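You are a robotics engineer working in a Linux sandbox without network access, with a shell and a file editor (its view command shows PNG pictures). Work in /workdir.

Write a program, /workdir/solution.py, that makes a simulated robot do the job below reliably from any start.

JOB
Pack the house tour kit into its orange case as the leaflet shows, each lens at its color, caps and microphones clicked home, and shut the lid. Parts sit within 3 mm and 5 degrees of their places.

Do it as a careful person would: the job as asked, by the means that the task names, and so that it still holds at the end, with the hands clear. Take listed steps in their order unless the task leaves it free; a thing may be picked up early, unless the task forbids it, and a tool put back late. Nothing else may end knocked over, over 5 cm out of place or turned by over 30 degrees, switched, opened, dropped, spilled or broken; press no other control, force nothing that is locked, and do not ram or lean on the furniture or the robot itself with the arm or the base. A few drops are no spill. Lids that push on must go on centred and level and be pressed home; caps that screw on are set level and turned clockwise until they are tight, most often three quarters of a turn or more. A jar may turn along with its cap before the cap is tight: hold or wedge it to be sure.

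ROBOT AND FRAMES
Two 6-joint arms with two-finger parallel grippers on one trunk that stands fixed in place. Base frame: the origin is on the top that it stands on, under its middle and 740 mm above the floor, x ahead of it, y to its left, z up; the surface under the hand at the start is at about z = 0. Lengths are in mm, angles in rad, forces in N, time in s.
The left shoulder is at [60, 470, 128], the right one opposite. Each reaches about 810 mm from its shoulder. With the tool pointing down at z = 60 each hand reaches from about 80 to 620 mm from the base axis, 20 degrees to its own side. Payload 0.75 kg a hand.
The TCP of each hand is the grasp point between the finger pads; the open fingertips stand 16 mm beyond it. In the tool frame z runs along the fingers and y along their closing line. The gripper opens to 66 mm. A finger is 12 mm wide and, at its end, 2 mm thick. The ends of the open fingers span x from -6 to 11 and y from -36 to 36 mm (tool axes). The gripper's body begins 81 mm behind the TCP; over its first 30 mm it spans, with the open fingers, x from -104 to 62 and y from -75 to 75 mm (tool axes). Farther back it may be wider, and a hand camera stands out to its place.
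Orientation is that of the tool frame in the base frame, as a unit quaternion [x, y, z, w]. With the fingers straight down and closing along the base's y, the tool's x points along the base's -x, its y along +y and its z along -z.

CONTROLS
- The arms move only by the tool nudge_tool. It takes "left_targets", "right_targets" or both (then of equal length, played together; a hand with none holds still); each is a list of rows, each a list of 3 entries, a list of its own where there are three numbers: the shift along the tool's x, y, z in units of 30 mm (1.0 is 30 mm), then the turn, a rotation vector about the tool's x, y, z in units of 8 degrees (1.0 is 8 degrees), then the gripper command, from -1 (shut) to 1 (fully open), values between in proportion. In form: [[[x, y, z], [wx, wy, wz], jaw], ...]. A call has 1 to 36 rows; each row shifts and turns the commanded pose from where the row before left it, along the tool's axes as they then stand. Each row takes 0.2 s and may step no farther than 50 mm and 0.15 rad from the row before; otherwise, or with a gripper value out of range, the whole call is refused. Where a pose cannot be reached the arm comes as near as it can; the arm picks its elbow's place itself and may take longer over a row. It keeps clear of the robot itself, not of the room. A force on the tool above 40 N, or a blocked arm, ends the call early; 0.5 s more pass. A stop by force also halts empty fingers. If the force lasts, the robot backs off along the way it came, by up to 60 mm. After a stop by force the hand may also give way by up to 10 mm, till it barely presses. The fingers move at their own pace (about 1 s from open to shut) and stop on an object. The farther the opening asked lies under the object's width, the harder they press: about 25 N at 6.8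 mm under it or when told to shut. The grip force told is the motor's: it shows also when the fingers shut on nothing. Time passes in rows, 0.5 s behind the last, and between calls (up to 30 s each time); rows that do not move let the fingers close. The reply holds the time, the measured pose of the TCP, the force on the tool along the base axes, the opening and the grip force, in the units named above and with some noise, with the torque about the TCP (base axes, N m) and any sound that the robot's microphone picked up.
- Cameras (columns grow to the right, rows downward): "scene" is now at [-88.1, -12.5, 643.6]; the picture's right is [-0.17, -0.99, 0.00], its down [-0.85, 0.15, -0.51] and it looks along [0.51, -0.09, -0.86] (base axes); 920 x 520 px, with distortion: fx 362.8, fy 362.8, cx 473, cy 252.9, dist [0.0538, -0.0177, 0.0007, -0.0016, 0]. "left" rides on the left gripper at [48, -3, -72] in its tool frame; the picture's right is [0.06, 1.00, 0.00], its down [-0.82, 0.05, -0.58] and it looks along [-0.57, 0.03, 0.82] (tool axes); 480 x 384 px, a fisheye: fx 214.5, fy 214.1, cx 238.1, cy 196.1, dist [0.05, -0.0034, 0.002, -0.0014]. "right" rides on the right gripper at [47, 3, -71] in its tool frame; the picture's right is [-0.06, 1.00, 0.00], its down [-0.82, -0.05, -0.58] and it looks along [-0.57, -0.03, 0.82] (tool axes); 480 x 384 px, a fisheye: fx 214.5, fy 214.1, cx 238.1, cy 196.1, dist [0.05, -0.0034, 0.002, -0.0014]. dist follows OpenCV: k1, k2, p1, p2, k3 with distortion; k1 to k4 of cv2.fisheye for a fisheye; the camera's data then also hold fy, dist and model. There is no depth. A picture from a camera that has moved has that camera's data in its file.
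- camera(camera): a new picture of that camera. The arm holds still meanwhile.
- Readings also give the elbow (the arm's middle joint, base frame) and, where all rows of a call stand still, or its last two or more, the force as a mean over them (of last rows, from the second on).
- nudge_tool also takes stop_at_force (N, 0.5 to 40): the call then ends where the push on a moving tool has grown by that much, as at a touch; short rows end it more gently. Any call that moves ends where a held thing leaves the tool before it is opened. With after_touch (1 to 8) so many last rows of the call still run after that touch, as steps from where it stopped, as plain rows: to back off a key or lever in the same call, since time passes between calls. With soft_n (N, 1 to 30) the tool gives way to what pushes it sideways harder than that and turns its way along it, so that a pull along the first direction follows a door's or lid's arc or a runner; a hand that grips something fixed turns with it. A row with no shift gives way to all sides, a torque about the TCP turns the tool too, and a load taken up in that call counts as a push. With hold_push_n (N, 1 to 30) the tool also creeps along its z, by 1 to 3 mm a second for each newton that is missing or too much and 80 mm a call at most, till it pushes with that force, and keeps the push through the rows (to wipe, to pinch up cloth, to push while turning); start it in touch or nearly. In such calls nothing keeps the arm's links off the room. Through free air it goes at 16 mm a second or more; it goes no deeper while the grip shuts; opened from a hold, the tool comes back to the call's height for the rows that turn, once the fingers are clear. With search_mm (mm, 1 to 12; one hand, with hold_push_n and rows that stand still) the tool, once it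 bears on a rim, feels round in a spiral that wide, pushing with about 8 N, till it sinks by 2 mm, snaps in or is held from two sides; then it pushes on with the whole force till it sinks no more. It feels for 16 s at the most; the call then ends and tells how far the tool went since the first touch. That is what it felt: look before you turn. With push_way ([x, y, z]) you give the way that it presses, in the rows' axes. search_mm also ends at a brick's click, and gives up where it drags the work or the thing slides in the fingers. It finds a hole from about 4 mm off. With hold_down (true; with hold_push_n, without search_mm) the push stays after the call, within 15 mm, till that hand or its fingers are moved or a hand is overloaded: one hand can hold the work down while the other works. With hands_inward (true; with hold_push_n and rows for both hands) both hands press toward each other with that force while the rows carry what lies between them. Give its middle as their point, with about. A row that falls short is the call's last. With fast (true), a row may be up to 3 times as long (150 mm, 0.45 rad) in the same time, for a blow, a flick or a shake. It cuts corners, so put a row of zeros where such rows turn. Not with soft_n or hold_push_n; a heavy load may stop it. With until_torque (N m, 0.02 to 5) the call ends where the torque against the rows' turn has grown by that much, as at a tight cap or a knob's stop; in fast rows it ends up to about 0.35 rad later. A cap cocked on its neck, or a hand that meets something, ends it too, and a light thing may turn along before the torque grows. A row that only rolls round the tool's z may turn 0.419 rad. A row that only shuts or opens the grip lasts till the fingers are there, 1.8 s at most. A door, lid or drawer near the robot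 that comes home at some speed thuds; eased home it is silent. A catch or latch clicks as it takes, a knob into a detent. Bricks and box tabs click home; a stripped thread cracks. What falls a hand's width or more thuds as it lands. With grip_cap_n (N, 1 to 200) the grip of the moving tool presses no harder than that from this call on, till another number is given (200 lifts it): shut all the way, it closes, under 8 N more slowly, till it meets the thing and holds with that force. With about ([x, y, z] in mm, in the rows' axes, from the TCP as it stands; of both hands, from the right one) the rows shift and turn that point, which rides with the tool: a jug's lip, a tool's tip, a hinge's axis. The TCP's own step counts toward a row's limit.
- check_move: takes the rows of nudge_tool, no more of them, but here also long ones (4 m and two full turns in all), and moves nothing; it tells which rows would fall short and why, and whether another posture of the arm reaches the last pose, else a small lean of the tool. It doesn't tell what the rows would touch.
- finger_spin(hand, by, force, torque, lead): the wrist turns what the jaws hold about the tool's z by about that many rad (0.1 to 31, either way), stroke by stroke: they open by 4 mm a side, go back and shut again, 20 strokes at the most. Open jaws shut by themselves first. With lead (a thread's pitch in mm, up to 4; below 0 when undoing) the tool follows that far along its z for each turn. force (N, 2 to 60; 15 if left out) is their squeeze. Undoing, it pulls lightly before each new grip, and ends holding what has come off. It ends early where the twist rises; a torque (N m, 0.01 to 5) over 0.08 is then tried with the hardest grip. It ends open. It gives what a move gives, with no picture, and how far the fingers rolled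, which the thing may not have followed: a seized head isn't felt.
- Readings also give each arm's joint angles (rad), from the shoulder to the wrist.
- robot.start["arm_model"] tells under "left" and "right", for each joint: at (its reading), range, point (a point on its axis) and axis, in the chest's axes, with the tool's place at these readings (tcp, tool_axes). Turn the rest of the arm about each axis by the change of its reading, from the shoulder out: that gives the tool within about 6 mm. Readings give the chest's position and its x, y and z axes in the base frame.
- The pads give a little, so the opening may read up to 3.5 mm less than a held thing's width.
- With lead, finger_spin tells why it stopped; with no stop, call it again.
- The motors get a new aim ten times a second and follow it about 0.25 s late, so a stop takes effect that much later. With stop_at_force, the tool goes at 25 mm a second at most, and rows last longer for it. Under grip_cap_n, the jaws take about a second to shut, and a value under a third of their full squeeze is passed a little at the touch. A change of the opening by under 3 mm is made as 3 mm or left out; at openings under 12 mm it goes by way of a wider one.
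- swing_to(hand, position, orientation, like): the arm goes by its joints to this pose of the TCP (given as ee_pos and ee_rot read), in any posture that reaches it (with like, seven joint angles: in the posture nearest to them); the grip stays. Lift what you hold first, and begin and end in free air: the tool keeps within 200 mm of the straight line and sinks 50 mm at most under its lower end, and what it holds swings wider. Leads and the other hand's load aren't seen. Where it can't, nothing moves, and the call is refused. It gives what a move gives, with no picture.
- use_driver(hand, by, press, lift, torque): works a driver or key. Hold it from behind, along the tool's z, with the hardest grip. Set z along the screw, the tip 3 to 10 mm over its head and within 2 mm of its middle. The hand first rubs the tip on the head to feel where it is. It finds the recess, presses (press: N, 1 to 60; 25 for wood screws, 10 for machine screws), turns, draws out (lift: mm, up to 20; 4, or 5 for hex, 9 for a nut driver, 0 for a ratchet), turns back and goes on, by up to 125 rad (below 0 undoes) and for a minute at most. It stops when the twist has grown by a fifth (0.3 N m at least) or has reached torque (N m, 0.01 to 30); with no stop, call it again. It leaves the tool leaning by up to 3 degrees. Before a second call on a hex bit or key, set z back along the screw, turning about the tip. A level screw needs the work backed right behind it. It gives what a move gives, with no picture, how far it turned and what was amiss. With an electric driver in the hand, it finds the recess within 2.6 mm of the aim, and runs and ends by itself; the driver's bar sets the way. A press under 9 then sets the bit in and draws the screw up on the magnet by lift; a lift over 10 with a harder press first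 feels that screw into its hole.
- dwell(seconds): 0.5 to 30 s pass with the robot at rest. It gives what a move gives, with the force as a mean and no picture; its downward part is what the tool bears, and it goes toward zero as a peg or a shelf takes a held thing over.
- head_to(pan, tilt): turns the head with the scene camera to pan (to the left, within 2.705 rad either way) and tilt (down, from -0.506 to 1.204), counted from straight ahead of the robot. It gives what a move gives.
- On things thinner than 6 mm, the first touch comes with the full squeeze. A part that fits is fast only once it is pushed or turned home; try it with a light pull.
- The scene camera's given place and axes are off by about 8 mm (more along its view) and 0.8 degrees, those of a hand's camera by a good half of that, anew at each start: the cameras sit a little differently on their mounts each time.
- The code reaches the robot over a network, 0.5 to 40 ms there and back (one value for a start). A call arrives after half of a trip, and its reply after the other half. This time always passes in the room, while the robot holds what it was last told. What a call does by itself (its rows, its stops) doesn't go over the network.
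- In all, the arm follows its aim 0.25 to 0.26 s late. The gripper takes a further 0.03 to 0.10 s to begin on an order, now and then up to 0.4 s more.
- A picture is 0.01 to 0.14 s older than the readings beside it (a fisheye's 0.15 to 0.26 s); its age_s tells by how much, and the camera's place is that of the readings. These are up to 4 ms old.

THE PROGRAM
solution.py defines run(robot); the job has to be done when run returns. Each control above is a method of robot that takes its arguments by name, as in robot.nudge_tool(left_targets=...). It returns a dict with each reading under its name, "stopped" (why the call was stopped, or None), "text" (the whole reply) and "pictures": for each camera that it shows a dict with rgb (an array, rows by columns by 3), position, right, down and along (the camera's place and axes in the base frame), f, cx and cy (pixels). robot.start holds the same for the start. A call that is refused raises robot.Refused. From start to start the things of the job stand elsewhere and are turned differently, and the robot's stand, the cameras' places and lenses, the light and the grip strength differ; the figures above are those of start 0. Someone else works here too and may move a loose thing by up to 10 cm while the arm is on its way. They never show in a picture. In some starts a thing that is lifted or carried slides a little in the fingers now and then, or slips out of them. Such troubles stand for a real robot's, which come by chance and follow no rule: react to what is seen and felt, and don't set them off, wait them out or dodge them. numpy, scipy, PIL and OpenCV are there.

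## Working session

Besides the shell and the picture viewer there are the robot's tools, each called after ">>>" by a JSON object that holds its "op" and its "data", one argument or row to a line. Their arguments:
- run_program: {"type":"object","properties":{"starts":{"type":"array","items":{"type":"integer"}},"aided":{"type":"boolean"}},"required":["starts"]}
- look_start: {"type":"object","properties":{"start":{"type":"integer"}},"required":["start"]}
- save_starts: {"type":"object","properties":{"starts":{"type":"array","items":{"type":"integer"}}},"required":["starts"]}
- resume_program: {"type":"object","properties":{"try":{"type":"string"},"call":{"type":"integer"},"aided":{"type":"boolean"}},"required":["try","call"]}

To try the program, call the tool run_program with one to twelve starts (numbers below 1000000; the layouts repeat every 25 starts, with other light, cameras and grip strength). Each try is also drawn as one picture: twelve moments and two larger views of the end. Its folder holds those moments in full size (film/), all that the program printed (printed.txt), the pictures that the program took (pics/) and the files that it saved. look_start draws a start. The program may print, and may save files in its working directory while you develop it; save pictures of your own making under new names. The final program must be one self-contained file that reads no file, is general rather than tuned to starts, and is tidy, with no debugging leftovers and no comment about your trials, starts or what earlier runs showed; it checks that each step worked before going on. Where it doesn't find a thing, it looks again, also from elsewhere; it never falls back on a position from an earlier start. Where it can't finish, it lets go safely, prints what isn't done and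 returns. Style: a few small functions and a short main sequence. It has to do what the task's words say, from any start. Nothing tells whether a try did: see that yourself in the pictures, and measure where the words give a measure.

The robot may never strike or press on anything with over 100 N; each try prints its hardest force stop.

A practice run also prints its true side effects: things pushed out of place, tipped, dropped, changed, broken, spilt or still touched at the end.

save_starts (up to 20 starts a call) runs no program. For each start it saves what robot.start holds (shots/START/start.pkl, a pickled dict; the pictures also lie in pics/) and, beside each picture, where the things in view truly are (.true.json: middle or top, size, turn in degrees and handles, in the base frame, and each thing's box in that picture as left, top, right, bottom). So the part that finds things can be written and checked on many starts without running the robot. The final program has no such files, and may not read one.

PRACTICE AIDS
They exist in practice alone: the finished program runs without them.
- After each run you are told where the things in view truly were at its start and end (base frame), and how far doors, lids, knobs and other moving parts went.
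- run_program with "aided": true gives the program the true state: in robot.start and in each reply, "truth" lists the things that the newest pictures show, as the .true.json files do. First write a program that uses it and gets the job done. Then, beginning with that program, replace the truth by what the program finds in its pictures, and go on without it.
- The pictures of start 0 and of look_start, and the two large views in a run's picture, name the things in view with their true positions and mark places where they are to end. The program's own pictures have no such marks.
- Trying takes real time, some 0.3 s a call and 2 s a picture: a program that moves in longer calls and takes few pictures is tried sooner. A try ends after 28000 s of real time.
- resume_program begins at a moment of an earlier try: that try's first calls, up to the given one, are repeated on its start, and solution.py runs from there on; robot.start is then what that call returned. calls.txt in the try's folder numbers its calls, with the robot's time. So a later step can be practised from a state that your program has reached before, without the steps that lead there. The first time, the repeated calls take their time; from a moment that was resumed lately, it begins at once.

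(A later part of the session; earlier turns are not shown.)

>>> {"op": "run_program", "data": {
  "starts": [152,155,156,157,161,162,163,166,168,171,173,174],
  "aided": true
}}

```text
start 152: the program ran to its end; ended at 520 s after 270 calls; force stops 0; side effects: none; picture: runs/027_start152/film.png
truly, at the start (base frame, mm): orange kit case middle [284.0, 29.0, 18.0], turned -111.0 degrees; blue lens middle [148.0, 247.0, 17.0], turned 83.0 degrees; green lens middle [124.0, 320.0, 15.0], turned -80.0 degrees; red lens middle [230.0, 246.0, 21.0], turned -144.0 degrees; microphone charger middle [35.0, -102.0, 13.0], turned -2.0 degrees; camera battery middle [399.0, -184.0, 20.0], turned -149.0 degrees; camera battery middle [303.0, -188.0, 20.0], turned 71.0 degrees; video light middle [360.0, -361.0, 21.0], turned 22.0 degrees; tour camera middle [511.0, -314.0, 21.0], turned -95.0 degrees; folded tripod middle [430.0, 314.0, 14.0], turned -77.0 degrees; lens cap middle [348.0, 255.0, 6.0], turned -86.0 degrees; lens cap middle [338.0, 318.0, 6.0], turned 96.0 degrees; lens cap middle [408.0, 418.0, 6.0], turned -166.0 degrees; clip microphone middle [265.0, -246.0, 7.0], turned 136.0 degrees; clip microphone middle [173.0, -303.0, 7.0], turned -8.0 degrees; kit case lid middle [413.0, -21.0, 122.0], turned to 105.0 degrees (shut 0.0, open 105.0)
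truly, at the end (base frame, mm): orange kit case middle [284.0, 29.0, 18.0], turned -111.0 degrees; blue lens middle [366.0, 98.0, 45.0], turned 47.0 degrees; green lens middle [257.0, 93.0, 37.0], turned -100.0 degrees; red lens middle [238.0, 41.0, 31.0], turned -105.0 degrees; microphone charger middle [35.0, -102.0, 13.0], turned -2.0 degrees; camera battery middle [399.0, -184.0, 20.0], turned -149.0 degrees; camera battery middle [308.0, 99.0, 56.0], turned 98.0 degrees; video light middle [384.0, -339.0, 11.0], turned -38.0 degrees; tour camera middle [511.0, -314.0, 21.0], turned -95.0 degrees; folded tripod middle [430.0, 314.0, 14.0], turned -77.0 degrees; lens cap middle [348.0, 255.0, 6.0], turned -86.0 degrees; lens cap middle [327.0, 57.0, 42.0], turned -96.0 degrees; lens cap middle [189.0, 320.0, 6.0], turned -101.0 degrees; clip microphone middle [265.0, -246.0, 7.0], turned 136.0 degrees; clip microphone middle [171.0, -224.0, 12.0], turned -52.0 degrees; leaflet middle [609.0, 386.0, 133.0], turned -91.0 degrees
truly, parts that move: kit case lid turns from 0 (shut) to 105 (open) degrees: 105 at the start, 105 to 105 on the way, 105 at the end
Setback: no hand can reach the place of the battery.
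270 calls 520 s 806 real 56 cpu

start 155: the program ran to its end; ended at 429 s after 221 calls; force stops 0; side effects: none; picture: runs/027_start155/film.png
truly, at the start (base frame, mm): orange kit case middle [351.0, 3.0, 18.0], turned -159.0 degrees; blue lens middle [283.0, 183.0, 17.0], turned 1.0 degrees; green lens middle [126.0, 291.0, 15.0], turned 110.0 degrees; red lens middle [207.0, 232.0, 21.0], turned -15.0 degrees; microphone charger middle [288.0, -245.0, 13.0], turned 24.0 degrees; camera battery middle [509.0, -352.0, 20.0], turned -121.0 degrees; video light middle [233.0, -461.0, 21.0], turned -178.0 degrees; tour camera middle [380.0, -443.0, 21.0], turned -25.0 degrees; folded tripod middle [421.0, 236.0, 14.0], turned -113.0 degrees; lens cap middle [340.0, 204.0, 6.0], turned -91.0 degrees; lens cap middle [289.0, 290.0, 6.0], turned -59.0 degrees; lens cap middle [364.0, 345.0, 6.0], turned -119.0 degrees; clip microphone middle [285.0, -380.0, 7.0], turned -151.0 degrees; clip microphone middle [133.0, -333.0, 7.0], turned 11.0 degrees; kit case lid middle [401.0, -127.0, 122.0], turned to 105.0 degrees (shut 0.0, open 105.0); leaflet middle [603.0, 369.0, 133.0], turned -87.0 degrees
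truly, at the end (base frame, mm): orange kit case middle [351.0, 3.0, 18.0], turned -159.0 degrees; blue lens middle [283.0, 183.0, 17.0], turned 1.0 degrees; green lens middle [382.0, 63.0, 45.0], turned 154.0 degrees; red lens middle [329.0, 46.0, 31.0], turned -9.0 degrees; microphone charger middle [255.0, 18.0, 33.0], turned -159.0 degrees; camera battery middle [405.0, -239.0, 20.0], turned -158.0 degrees; camera battery middle [509.0, -352.0, 20.0], turned -121.0 degrees; video light middle [233.0, -461.0, 21.0], turned -178.0 degrees; tour camera middle [356.0, -14.0, 54.0], turned -137.0 degrees; folded tripod middle [421.0, 236.0, 14.0], turned -113.0 degrees; lens cap middle [340.0, 204.0, 6.0], turned -91.0 degrees; lens cap middle [295.0, 392.0, 6.0], turned 99.0 degrees; lens cap middle [364.0, 345.0, 6.0], turned -119.0 degrees; clip microphone middle [447.0, 53.0, 43.0], turned -69.0 degrees; clip microphone middle [133.0, -333.0, 7.0], turned 11.0 degrees; leaflet middle [603.0, 369.0, 133.0], turned -87.0 degrees
truly, parts that move: kit case lid turns from 0 (shut) to 105 (open) degrees: 105 at the start, 105 to 105 on the way, 105 at the end
Setback: no hand can reach the place of the cap.
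Setback: no hand can reach the place of the light.
Setback: no hand can reach the place of the battery.
221 calls 429 s 699 real 51 cpu

start 156: the program ran to its end; ended at 479 s after 243 calls; force stops 0; side effects: none; picture: runs/027_start156/film.png
truly, at the start (base frame, mm): orange kit case middle [320.0, 40.0, 18.0], turned -90.0 degrees; blue lens middle [140.0, 321.0, 17.0], turned -12.0 degrees; green lens middle [222.0, 443.0, 15.0], turned 0.0 degrees; red lens middle [148.0, 131.0, 21.0], turned 111.0 degrees; microphone charger middle [195.0, -196.0, 13.0], turned -11.0 degrees; camera battery middle [549.0, -284.0, 20.0], turned -85.0 degrees; camera battery middle [462.0, -145.0, 20.0], turned -81.0 degrees; video light middle [376.0, -168.0, 21.0], turned -118.0 degrees; tour camera middle [425.0, -276.0, 21.0], turned 80.0 degrees; folded tripod middle [432.0, 306.0, 14.0], turned 87.0 degrees; lens cap middle [204.0, 267.0, 6.0], turned -92.0 degrees; lens cap middle [342.0, 266.0, 6.0], turned -164.0 degrees; lens cap middle [321.0, 368.0, 6.0], turned -78.0 degrees; clip microphone middle [279.0, -331.0, 7.0], turned -6.0 degrees; clip microphone middle [226.0, -391.0, 7.0], turned 179.0 degrees; leaflet middle [589.0, 362.0, 133.0], turned -82.0 degrees
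truly, at the end (base frame, mm): orange kit case middle [320.0, 40.0, 18.0], turned -90.0 degrees; blue lens middle [140.0, 321.0, 17.0], turned -12.0 degrees; green lens middle [202.0, -11.0, 17.0], turned -167.0 degrees; red lens middle [272.0, 35.0, 31.0], turned 36.0 degrees; microphone charger middle [195.0, -196.0, 13.0], turned -11.0 degrees; camera battery middle [324.0, 145.0, 31.0], turned 89.0 degrees; camera battery middle [462.0, -145.0, 20.0], turned -81.0 degrees; video light middle [376.0, -168.0, 21.0], turned -118.0 degrees; tour camera middle [425.0, -276.0, 21.0], turned 80.0 degrees; folded tripod middle [341.0, 69.0, 50.0], turned -27.0 degrees; lens cap middle [204.0, 267.0, 6.0], turned -92.0 degrees; lens cap middle [418.0, 387.0, 6.0], turned -165.0 degrees; lens cap middle [325.0, 35.0, 42.0], turned 82.0 degrees; clip microphone middle [279.0, -331.0, 7.0], turned -6.0 degrees; clip microphone middle [344.0, 116.0, 43.0], turned 163.0 degrees; leaflet middle [589.0, 362.0, 133.0], turned -82.0 degrees
truly, parts that move: kit case lid turns from 0 (shut) to 105 (open) degrees: 105 at the start, 105 to 105 on the way, 105 at the end
Setback: no hand can reach the place of the battery.
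Setback: no hand can reach the place of the light.
243 calls 478 s 752 real 58 cpu

start 157: the program ran to its end; ended at 489 s after 257 calls; force stops 0; side effects: none; picture: runs/027_start157/film.png
truly, at the start (base frame, mm): orange kit case middle [345.0, 24.0, 18.0], turned -89.0 degrees; blue lens middle [76.0, 257.0, 17.0], turned 142.0 degrees; green lens middle [158.0, 310.0, 15.0], turned -98.0 degrees; red lens middle [115.0, 121.0, 21.0], turned 171.0 degrees; microphone charger middle [338.0, -425.0, 13.0], turned -55.0 degrees; camera battery middle [487.0, -295.0, 20.0], turned -2.0 degrees; camera battery middle [212.0, -108.0, 20.0], turned -155.0 degrees; video light middle [249.0, -210.0, 21.0], turned -178.0 degrees; tour camera middle [325.0, -258.0, 21.0], turned -6.0 degrees; folded tripod middle [399.0, 384.0, 14.0], turned 85.0 degrees; lens cap middle [265.0, 220.0, 6.0], turned 173.0 degrees; lens cap middle [341.0, 288.0, 6.0], turned -72.0 degrees; lens cap middle [255.0, 389.0, 6.0], turned 15.0 degrees; clip microphone middle [132.0, -299.0, 7.0], turned -93.0 degrees; clip microphone middle [219.0, -400.0, 7.0], turned 100.0 degrees; leaflet middle [604.0, 307.0, 133.0], turned -90.0 degrees
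truly, at the end (base frame, mm): orange kit case middle [345.0, 24.0, 18.0], turned -89.0 degrees; blue lens middle [402.0, 19.0, 53.0], turned -144.0 degrees; green lens middle [158.0, 310.0, 15.0], turned -98.0 degrees; red lens middle [297.0, 19.0, 31.0], turned 111.0 degrees; microphone charger middle [338.0, -425.0, 13.0], turned -55.0 degrees; camera battery middle [152.0, -28.0, 7.0], turned -82.0 degrees; camera battery middle [348.0, 129.0, 31.0], turned 91.0 degrees; video light middle [272.0, -67.0, 57.0], turned 29.0 degrees; tour camera middle [325.0, -258.0, 21.0], turned -6.0 degrees; folded tripod middle [399.0, 384.0, 14.0], turned 85.0 degrees; lens cap middle [277.0, 59.0, 42.0], turned -28.0 degrees; lens cap middle [371.0, 259.0, 6.0], turned 133.0 degrees; lens cap middle [255.0, 389.0, 6.0], turned 15.0 degrees; clip microphone middle [132.0, -299.0, 7.0], turned -93.0 degrees; clip microphone middle [219.0, -400.0, 7.0], turned 100.0 degrees; leaflet middle [604.0, 307.0, 133.0], turned -90.0 degrees
truly, parts that move: kit case lid turns from 0 (shut) to 105 (open) degrees: 105 at the start, 105 to 105 on the way, 105 at the end
Setback: no hand can reach the place of the microphone.
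Setback: no hand can reach the place of the green lens.
257 calls 489 s 772 real 43 cpu

start 161: the program ran to its end; ended at 466 s after 244 calls; force stops 0; side effects: none; picture: runs/027_start161/film.png
truly, at the start (base frame, mm): orange kit case middle [352.0, 58.0, 18.0], turned -93.0 degrees; blue lens middle [140.0, 295.0, 17.0], turned -82.0 degrees; green lens middle [227.0, 388.0, 15.0], turned 31.0 degrees; red lens middle [117.0, 226.0, 21.0], turned 138.0 degrees; microphone charger middle [135.0, -49.0, 13.0], turned 40.0 degrees; camera battery middle [322.0, -355.0, 20.0], turned 63.0 degrees; camera battery middle [248.0, -173.0, 20.0], turned 176.0 degrees; video light middle [369.0, -171.0, 21.0], turned -44.0 degrees; tour camera middle [534.0, -232.0, 21.0], turned 52.0 degrees; folded tripod middle [403.0, 363.0, 14.0], turned 86.0 degrees; lens cap middle [198.0, 214.0, 6.0], turned -178.0 degrees; lens cap middle [236.0, 326.0, 6.0], turned -77.0 degrees; lens cap middle [305.0, 458.0, 6.0], turned 177.0 degrees; clip microphone middle [148.0, -185.0, 7.0], turned 104.0 degrees; clip microphone middle [80.0, -302.0, 7.0], turned -51.0 degrees; leaflet middle [577.0, 376.0, 133.0], turned -91.0 degrees
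truly, at the end (base frame, mm): orange kit case middle [352.0, 58.0, 18.0], turned -93.0 degrees; blue lens middle [140.0, 295.0, 17.0], turned -82.0 degrees; green lens middle [399.0, -36.0, 45.0], turned -46.0 degrees; red lens middle [304.0, 56.0, 31.0], turned 74.0 degrees; microphone charger middle [135.0, -49.0, 13.0], turned 40.0 degrees; camera battery middle [322.0, -355.0, 20.0], turned 63.0 degrees; camera battery middle [274.0, 21.0, 43.0], turned -153.0 degrees; video light middle [359.0, 35.0, 31.0], turned -93.0 degrees; tour camera middle [326.0, 90.0, 57.0], turned 161.0 degrees; folded tripod middle [403.0, 363.0, 14.0], turned 86.0 degrees; lens cap middle [198.0, 214.0, 6.0], turned -178.0 degrees; lens cap middle [338.0, 262.0, 6.0], turned -65.0 degrees; lens cap middle [305.0, 458.0, 6.0], turned 177.0 degrees; clip microphone middle [299.0, -36.0, 27.0], turned -36.0 degrees; clip microphone middle [80.0, -302.0, 7.0], turned -51.0 degrees; leaflet middle [577.0, 376.0, 133.0], turned -91.0 degrees
truly, parts that move: kit case lid turns from 0 (shut) to 105 (open) degrees: 105 at the start, 105 to 105 on the way, 105 at the end
Setback: no hand can reach the place of the battery.
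Setback: the left arm was stopped: stopped in row 9 (left hand): the held thing left the tool; the commanded pose is now the measured one.
Setback: no hand can reach the place of the cap.
244 calls 466 s 723 real 54 cpu

start 162: the program ran to its end; ended at 503 s after 246 calls; force stops 0; side effects: none; picture: runs/027_start162/film.png
truly, at the start (base frame, mm): orange kit case middle [288.0, -49.0, 18.0], turned -89.0 degrees; blue lens middle [21.0, 116.0, 17.0], turned 82.0 degrees; green lens middle [74.0, 243.0, 15.0], turned -20.0 degrees; red lens middle [123.0, 102.0, 21.0], turned -127.0 degrees; microphone charger middle [285.0, -345.0, 13.0], turned 91.0 degrees; camera battery middle [-15.0, -219.0, 20.0], turned 20.0 degrees; video light middle [64.0, -203.0, 21.0], turned -60.0 degrees; tour camera middle [90.0, -90.0, 21.0], turned -125.0 degrees; folded tripod middle [361.0, 356.0, 14.0], turned 112.0 degrees; lens cap middle [404.0, 180.0, 6.0], turned -73.0 degrees; lens cap middle [230.0, 245.0, 6.0], turned 11.0 degrees; lens cap middle [157.0, 211.0, 6.0], turned 41.0 degrees; clip microphone middle [186.0, -429.0, 7.0], turned -91.0 degrees; clip microphone middle [276.0, -458.0, 7.0], turned -165.0 degrees; kit case lid middle [426.0, -47.0, 122.0], turned to 105.0 degrees (shut 0.0, open 105.0); leaflet middle [553.0, 260.0, 133.0], turned -89.0 degrees
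truly, at the end (base frame, mm): orange kit case middle [288.0, -49.0, 18.0], turned -89.0 degrees; blue lens middle [291.0, -131.0, 53.0], turned 141.0 degrees; green lens middle [308.0, 3.0, 51.0], turned 59.0 degrees; red lens middle [123.0, 102.0, 21.0], turned -127.0 degrees; microphone charger middle [241.0, -134.0, 33.0], turned 91.0 degrees; camera battery middle [-15.0, -219.0, 20.0], turned 20.0 degrees; camera battery middle [565.0, -231.0, 20.0], turned 79.0 degrees; video light middle [275.0, 69.0, 47.0], turned -38.0 degrees; tour camera middle [90.0, -90.0, 21.0], turned -125.0 degrees; folded tripod middle [339.0, 12.0, 34.0], turned -89.0 degrees; lens cap middle [404.0, 180.0, 6.0], turned -73.0 degrees; lens cap middle [265.0, 8.0, 42.0], turned 71.0 degrees; lens cap middle [157.0, 211.0, 6.0], turned 41.0 degrees; clip microphone middle [186.0, -429.0, 7.0], turned -91.0 degrees; clip microphone middle [111.0, -340.0, 14.0], turned -117.0 degrees; leaflet middle [553.0, 260.0, 133.0], turned -89.0 degrees
truly, parts that move: kit case lid turns from 0 (shut) to 105 (open) degrees: 105 at the start, 105 to 105 on the way, 105 at the end
Setback: the tripod is not where it was seen.
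Setback: no hand can reach the place of the battery.
Setback: no hand can reach the place of the cap.
246 calls 503 s 760 real 59 cpu

start 163: the program ran to its end; ended at 516 s after 272 calls; force stops 0; side effects: none; picture: runs/027_start163/film.png
truly, at the start (base frame, mm): orange kit case middle [245.0, -51.0, 18.0], turned -92.0 degrees; blue lens middle [137.0, 193.0, 17.0], turned -146.0 degrees; green lens middle [79.0, 308.0, 15.0], turned 2.0 degrees; red lens middle [147.0, 295.0, 21.0], turned 19.0 degrees; microphone charger middle [224.0, -510.0, 13.0], turned -23.0 degrees; camera battery middle [97.0, -147.0, 20.0], turned 121.0 degrees; camera battery middle [186.0, -274.0, 20.0], turned -116.0 degrees; video light middle [354.0, -333.0, 21.0], turned -38.0 degrees; tour camera middle [272.0, -291.0, 21.0], turned 131.0 degrees; folded tripod middle [327.0, 237.0, 14.0], turned 94.0 degrees; lens cap middle [261.0, 189.0, 6.0], turned -46.0 degrees; lens cap middle [223.0, 279.0, 6.0], turned -30.0 degrees; lens cap middle [226.0, 348.0, 6.0], turned 90.0 degrees; clip microphone middle [-36.0, -253.0, 7.0], turned 174.0 degrees; clip microphone middle [183.0, -430.0, 7.0], turned -163.0 degrees; kit case lid middle [384.0, -56.0, 122.0], turned to 105.0 degrees (shut 0.0, open 105.0)
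truly, at the end (base frame, mm): orange kit case middle [246.0, -51.0, 18.0], turned -92.0 degrees; blue lens middle [202.0, 55.0, 35.0], turned -148.0 degrees; green lens middle [79.0, 308.0, 15.0], turned 2.0 degrees; red lens middle [147.0, 295.0, 21.0], turned 19.0 degrees; microphone charger middle [224.0, -510.0, 13.0], turned -23.0 degrees; camera battery middle [253.0, 54.0, 31.0], turned 88.0 degrees; camera battery middle [168.0, -288.0, 7.0], turned -53.0 degrees; video light middle [451.0, -234.0, 21.0], turned 103.0 degrees; tour camera middle [263.0, -134.0, 51.0], turned 147.0 degrees; folded tripod middle [327.0, 237.0, 14.0], turned 94.0 degrees; lens cap middle [261.0, 189.0, 6.0], turned -46.0 degrees; lens cap middle [193.0, -8.0, 42.0], turned 131.0 degrees; lens cap middle [205.0, -68.0, 42.0], turned 159.0 degrees; clip microphone middle [330.0, -352.0, 7.0], turned 173.0 degrees; clip microphone middle [183.0, -430.0, 7.0], turned -163.0 degrees; leaflet middle [471.0, 309.0, 133.0], turned -92.0 degrees
truly, parts that move: kit case lid turns from 0 (shut) to 105 (open) degrees: 105 at the start, 105 to 105 on the way, 105 at the end
Setback: no hand can reach the place of the green lens.
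272 calls 516 s 829 real 56 cpu

start 166: the program ran to its end; ended at 565 s after 298 calls; force stops 0; side effects: none; picture: runs/027_start166/film.png
truly, at the start (base frame, mm): orange kit case middle [305.0, -116.0, 18.0], turned -68.0 degrees; blue lens middle [20.0, 163.0, 17.0], turned -150.0 degrees; green lens middle [180.0, 220.0, 15.0], turned -142.0 degrees; red lens middle [176.0, 151.0, 21.0], turned -88.0 degrees; microphone charger middle [228.0, -550.0, 13.0], turned 56.0 degrees; camera battery middle [419.0, -414.0, 20.0], turned 15.0 degrees; camera battery middle [365.0, -312.0, 20.0], turned -128.0 degrees; video light middle [282.0, -339.0, 21.0], turned -155.0 degrees; tour camera middle [28.0, -105.0, 21.0], turned -101.0 degrees; folded tripod middle [364.0, 189.0, 14.0], turned 89.0 degrees; lens cap middle [254.0, 102.0, 6.0], turned 0.0 degrees; lens cap middle [302.0, 236.0, 6.0], turned -77.0 degrees; lens cap middle [174.0, 316.0, 6.0], turned -32.0 degrees; clip microphone middle [138.0, -364.0, 7.0], turned -153.0 degrees; clip microphone middle [193.0, -368.0, 7.0], turned -99.0 degrees; kit case lid middle [433.0, -63.0, 122.0], turned to 105.0 degrees (shut 0.0, open 105.0)
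truly, at the end (base frame, mm): orange kit case middle [305.0, -116.0, 18.0], turned -68.0 degrees; blue lens middle [20.0, 163.0, 17.0], turned -150.0 degrees; green lens middle [180.0, 220.0, 15.0], turned -142.0 degrees; red lens middle [159.0, -144.0, 17.0], turned -39.0 degrees; microphone charger middle [293.0, -212.0, 33.0], turned 112.0 degrees; camera battery middle [418.0, -169.0, 53.0], turned 27.0 degrees; camera battery middle [269.0, -17.0, 31.0], turned -68.0 degrees; video light middle [407.0, -371.0, 11.0], turned -11.0 degrees; tour camera middle [336.0, -297.0, 16.0], turned 14.0 degrees; folded tripod middle [364.0, 189.0, 14.0], turned 89.0 degrees; lens cap middle [338.0, -217.0, 42.0], turned 23.0 degrees; lens cap middle [327.0, -45.0, 36.0], turned 141.0 degrees; lens cap middle [174.0, 316.0, 6.0], turned -32.0 degrees; clip microphone middle [138.0, -364.0, 7.0], turned -153.0 degrees; clip microphone middle [222.0, -36.0, 32.0], turned -135.0 degrees; leaflet middle [564.0, 330.0, 133.0], turned -90.0 degrees
truly, parts that move: kit case lid turns from 0 (shut) to 105 (open) degrees: 105 at the start, 105 to 105 on the way, 105 at the end
298 calls 565 s 865 real 57 cpu

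start 168: the program ran to its end; ended at 429 s after 216 calls; force stops 0; side effects: none; picture: runs/027_start168/film.png
truly, at the start (base frame, mm): orange kit case middle [351.0, -35.0, 18.0], turned -95.0 degrees; blue lens middle [190.0, 285.0, 17.0], turned 144.0 degrees; green lens middle [322.0, 384.0, 15.0], turned -74.0 degrees; red lens middle [138.0, 107.0, 21.0], turned -22.0 degrees; microphone charger middle [187.0, -60.0, 13.0], turned -46.0 degrees; camera battery middle [316.0, -223.0, 20.0], turned -32.0 degrees; camera battery middle [212.0, -202.0, 20.0], turned -1.0 degrees; video light middle [175.0, -373.0, 21.0], turned -150.0 degrees; tour camera middle [489.0, -313.0, 21.0], turned -113.0 degrees; folded tripod middle [463.0, 363.0, 14.0], turned -88.0 degrees; lens cap middle [258.0, 181.0, 6.0], turned -102.0 degrees; lens cap middle [384.0, 157.0, 6.0], turned 48.0 degrees; lens cap middle [292.0, 308.0, 6.0], turned -67.0 degrees; clip microphone middle [282.0, -302.0, 7.0], turned -42.0 degrees; clip microphone middle [339.0, -296.0, 7.0], turned 162.0 degrees; kit case lid middle [489.0, -47.0, 122.0], turned to 105.0 degrees (shut 0.0, open 105.0)
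truly, at the end (base frame, mm): orange kit case middle [351.0, -35.0, 18.0], turned -95.0 degrees; blue lens middle [190.0, 285.0, 17.0], turned 144.0 degrees; green lens middle [288.0, 79.0, 51.0], turned -118.0 degrees; red lens middle [67.0, 81.0, 21.0], turned -22.0 degrees; microphone charger middle [296.0, -115.0, 33.0], turned 85.0 degrees; camera battery middle [316.0, -223.0, 20.0], turned -32.0 degrees; camera battery middle [212.0, -202.0, 20.0], turned -1.0 degrees; video light middle [358.0, -57.0, 31.0], turned -95.0 degrees; tour camera middle [299.0, -81.0, 67.0], turned -118.0 degrees; folded tripod middle [463.0, 363.0, 14.0], turned -88.0 degrees; lens cap middle [329.0, 6.0, 42.0], turned 148.0 degrees; lens cap middle [384.0, 157.0, 6.0], turned 48.0 degrees; lens cap middle [337.0, 31.0, 49.0], turned 102.0 degrees; clip microphone middle [282.0, -302.0, 7.0], turned -42.0 degrees; clip microphone middle [339.0, -296.0, 7.0], turned 162.0 degrees; leaflet middle [603.0, 374.0, 133.0], turned -89.0 degrees
truly, parts that move: kit case lid turns from 0 (shut) to 105 (open) degrees: 105 at the start, 105 to 105 on the way, 105 at the end
Setback: no hand can reach the place of the battery.
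Setback: the red lens is not where it was seen.
Setback: no hand can reach the place of the microphone.
216 calls 429 s 699 real 50 cpu

start 171: the program ran to its end; ended at 482 s after 249 calls; force stops 0; side effects: none; picture: runs/027_start171/film.png
truly, at the start (base frame, mm): orange kit case middle [243.0, -3.0, 18.0], turned -78.0 degrees; blue lens middle [195.0, 273.0, 17.0], turned -128.0 degrees; green lens middle [62.0, 311.0, 15.0], turned 10.0 degrees; red lens middle [172.0, 197.0, 21.0], turned 86.0 degrees; microphone charger middle [366.0, -264.0, 13.0], turned -99.0 degrees; camera battery middle [421.0, -322.0, 20.0], turned -67.0 degrees; camera battery middle [299.0, -190.0, 20.0], turned 144.0 degrees; video light middle [185.0, -222.0, 21.0], turned 100.0 degrees; tour camera middle [359.0, -451.0, 21.0], turned -136.0 degrees; folded tripod middle [383.0, 235.0, 14.0], turned -71.0 degrees; lens cap middle [298.0, 197.0, 6.0], turned 59.0 degrees; lens cap middle [302.0, 297.0, 6.0], turned 144.0 degrees; lens cap middle [293.0, 452.0, 6.0], turned 11.0 degrees; clip microphone middle [56.0, -242.0, 7.0], turned -65.0 degrees; clip microphone middle [298.0, -302.0, 7.0], turned -12.0 degrees; kit case lid middle [379.0, 25.0, 122.0], turned to 105.0 degrees (shut 0.0, open 105.0)
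truly, at the end (base frame, mm): orange kit case middle [243.0, -3.0, 18.0], turned -78.0 degrees; blue lens middle [175.0, 89.0, 35.0], turned -45.0 degrees; green lens middle [62.0, 311.0, 15.0], turned 10.0 degrees; red lens middle [199.0, 15.0, 57.0], turned 148.0 degrees; microphone charger middle [366.0, -264.0, 13.0], turned -99.0 degrees; camera battery middle [421.0, -322.0, 20.0], turned -67.0 degrees; camera battery middle [226.0, 101.0, 31.0], turned -78.0 degrees; video light middle [199.0, -293.0, 11.0], turned 55.0 degrees; tour camera middle [359.0, -451.0, 21.0], turned -136.0 degrees; folded tripod middle [383.0, 235.0, 14.0], turned -71.0 degrees; lens cap middle [298.0, 197.0, 6.0], turned 59.0 degrees; lens cap middle [225.0, 74.0, 49.0], turned -22.0 degrees; lens cap middle [261.0, 27.0, 42.0], turned -69.0 degrees; clip microphone middle [56.0, -242.0, 7.0], turned -65.0 degrees; clip microphone middle [191.0, -56.0, 43.0], turned 28.0 degrees; leaflet middle [536.0, 318.0, 133.0], turned -90.0 degrees
truly, parts that move: kit case lid turns from 0 (shut) to 105 (open) degrees: 105 at the start, 105 to 105 on the way, 105 at the end
Setback: no hand can reach the place of the battery.
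Setback: no hand can reach the place of the green lens.
249 calls 482 s 763 real 49 cpu

start 173: the program ran to its end; ended at 595 s after 282 calls; force stops 0; side effects: none; picture: runs/027_start173/film.png
truly, at the start (base frame, mm): orange kit case middle [336.0, -19.0, 18.0], turned -96.0 degrees; blue lens middle [191.0, 270.0, 17.0], turned 114.0 degrees; green lens middle [240.0, 458.0, 15.0], turned 60.0 degrees; red lens middle [172.0, 127.0, 21.0], turned 89.0 degrees; microphone charger middle [150.0, -109.0, 13.0], turned -115.0 degrees; camera battery middle [318.0, -370.0, 20.0], turned -172.0 degrees; camera battery middle [380.0, -338.0, 20.0], turned 73.0 degrees; video light middle [428.0, -253.0, 21.0], turned -139.0 degrees; tour camera middle [528.0, -192.0, 21.0], turned -58.0 degrees; folded tripod middle [373.0, 436.0, 14.0], turned -177.0 degrees; lens cap middle [208.0, 197.0, 6.0], turned -75.0 degrees; lens cap middle [473.0, 172.0, 6.0], turned 27.0 degrees; lens cap middle [267.0, 389.0, 6.0], turned 2.0 degrees; clip microphone middle [285.0, -242.0, 7.0], turned 121.0 degrees; clip microphone middle [209.0, -283.0, 7.0], turned -122.0 degrees; kit case lid middle [474.0, -32.0, 122.0], turned to 105.0 degrees (shut 0.0, open 105.0)
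truly, at the end (base frame, mm): orange kit case middle [336.0, -19.0, 18.0], turned -96.0 degrees; blue lens middle [295.0, -107.0, 63.0], turned -142.0 degrees; green lens middle [293.0, 35.0, 37.0], turned -35.0 degrees; red lens middle [172.0, 127.0, 21.0], turned 89.0 degrees; microphone charger middle [280.0, -99.0, 33.0], turned -96.0 degrees; camera battery middle [394.0, -7.0, 43.0], turned 63.0 degrees; camera battery middle [380.0, -338.0, 20.0], turned 73.0 degrees; video light middle [526.0, -257.0, 11.0], turned 30.0 degrees; tour camera middle [528.0, -192.0, 21.0], turned -58.0 degrees; folded tripod middle [396.0, -78.0, 51.0], turned -15.0 degrees; lens cap middle [307.0, 76.0, 42.0], turned -101.0 degrees; lens cap middle [473.0, 172.0, 6.0], turned 27.0 degrees; lens cap middle [392.0, 63.0, 36.0], turned 136.0 degrees; clip microphone middle [285.0, -242.0, 7.0], turned 121.0 degrees; clip microphone middle [330.0, -14.0, 43.0], turned 110.0 degrees; leaflet middle [614.0, 306.0, 133.0], turned -89.0 degrees
truly, parts that move: kit case lid turns from 0 (shut) to 105 (open) degrees: 105 at the start, 105 to 105 on the way, 105 at the end
282 calls 595 s 931 real 82 cpu

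start 174: the program ran to its end; ended at 661 s after 344 calls; force stops 0; side effects: none; picture: runs/027_start174/film.png
truly, at the start (base frame, mm): orange kit case middle [306.0, -9.0, 18.0], turned -6.0 degrees; blue lens middle [237.0, 144.0, 17.0], turned -152.0 degrees; green lens middle [201.0, 345.0, 15.0], turned -103.0 degrees; red lens middle [120.0, 157.0, 21.0], turned 167.0 degrees; microphone charger middle [406.0, -440.0, 13.0], turned -33.0 degrees; camera battery middle [105.0, -301.0, 20.0], turned 49.0 degrees; camera battery middle [561.0, -115.0, 20.0], turned -45.0 degrees; video light middle [429.0, -348.0, 21.0], turned -126.0 degrees; tour camera middle [395.0, -220.0, 21.0], turned -72.0 degrees; folded tripod middle [431.0, 315.0, 14.0], turned 104.0 degrees; lens cap middle [334.0, 152.0, 6.0], turned -90.0 degrees; lens cap middle [295.0, 296.0, 6.0], turned -78.0 degrees; lens cap middle [413.0, 428.0, 6.0], turned 114.0 degrees; clip microphone middle [240.0, -190.0, 7.0], turned 88.0 degrees; clip microphone middle [282.0, -353.0, 7.0], turned 151.0 degrees; kit case lid middle [320.0, 129.0, 122.0], turned to 105.0 degrees (shut 0.0, open 105.0)
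truly, at the end (base frame, mm): orange kit case middle [306.0, -9.0, 18.0], turned -6.0 degrees; blue lens middle [198.0, -47.0, 35.0], turned -128.0 degrees; green lens middle [201.0, 345.0, 15.0], turned -103.0 degrees; red lens middle [120.0, 157.0, 21.0], turned 167.0 degrees; microphone charger middle [387.0, -65.0, 33.0], turned -6.0 degrees; camera battery middle [318.0, -35.0, 43.0], turned -163.0 degrees; camera battery middle [338.0, -5.0, 30.0], turned -3.0 degrees; video light middle [363.0, -302.0, 21.0], turned -12.0 degrees; tour camera middle [277.0, -66.0, 57.0], turned 79.0 degrees; folded tripod middle [431.0, 315.0, 14.0], turned 104.0 degrees; lens cap middle [334.0, 152.0, 6.0], turned -90.0 degrees; lens cap middle [350.0, 268.0, 6.0], turned -61.0 degrees; lens cap middle [361.0, -43.0, 48.0], turned -35.0 degrees; clip microphone middle [240.0, -190.0, 7.0], turned 88.0 degrees; clip microphone middle [194.0, 36.0, 43.0], turned 87.0 degrees; leaflet middle [585.0, 349.0, 133.0], turned -94.0 degrees
truly, parts that move: kit case lid turns from 0 (shut) to 105 (open) degrees: 105 at the start, 104.9 to 105 on the way, 105 at the end
344 calls 660 s 1005 real 63 cpu
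```

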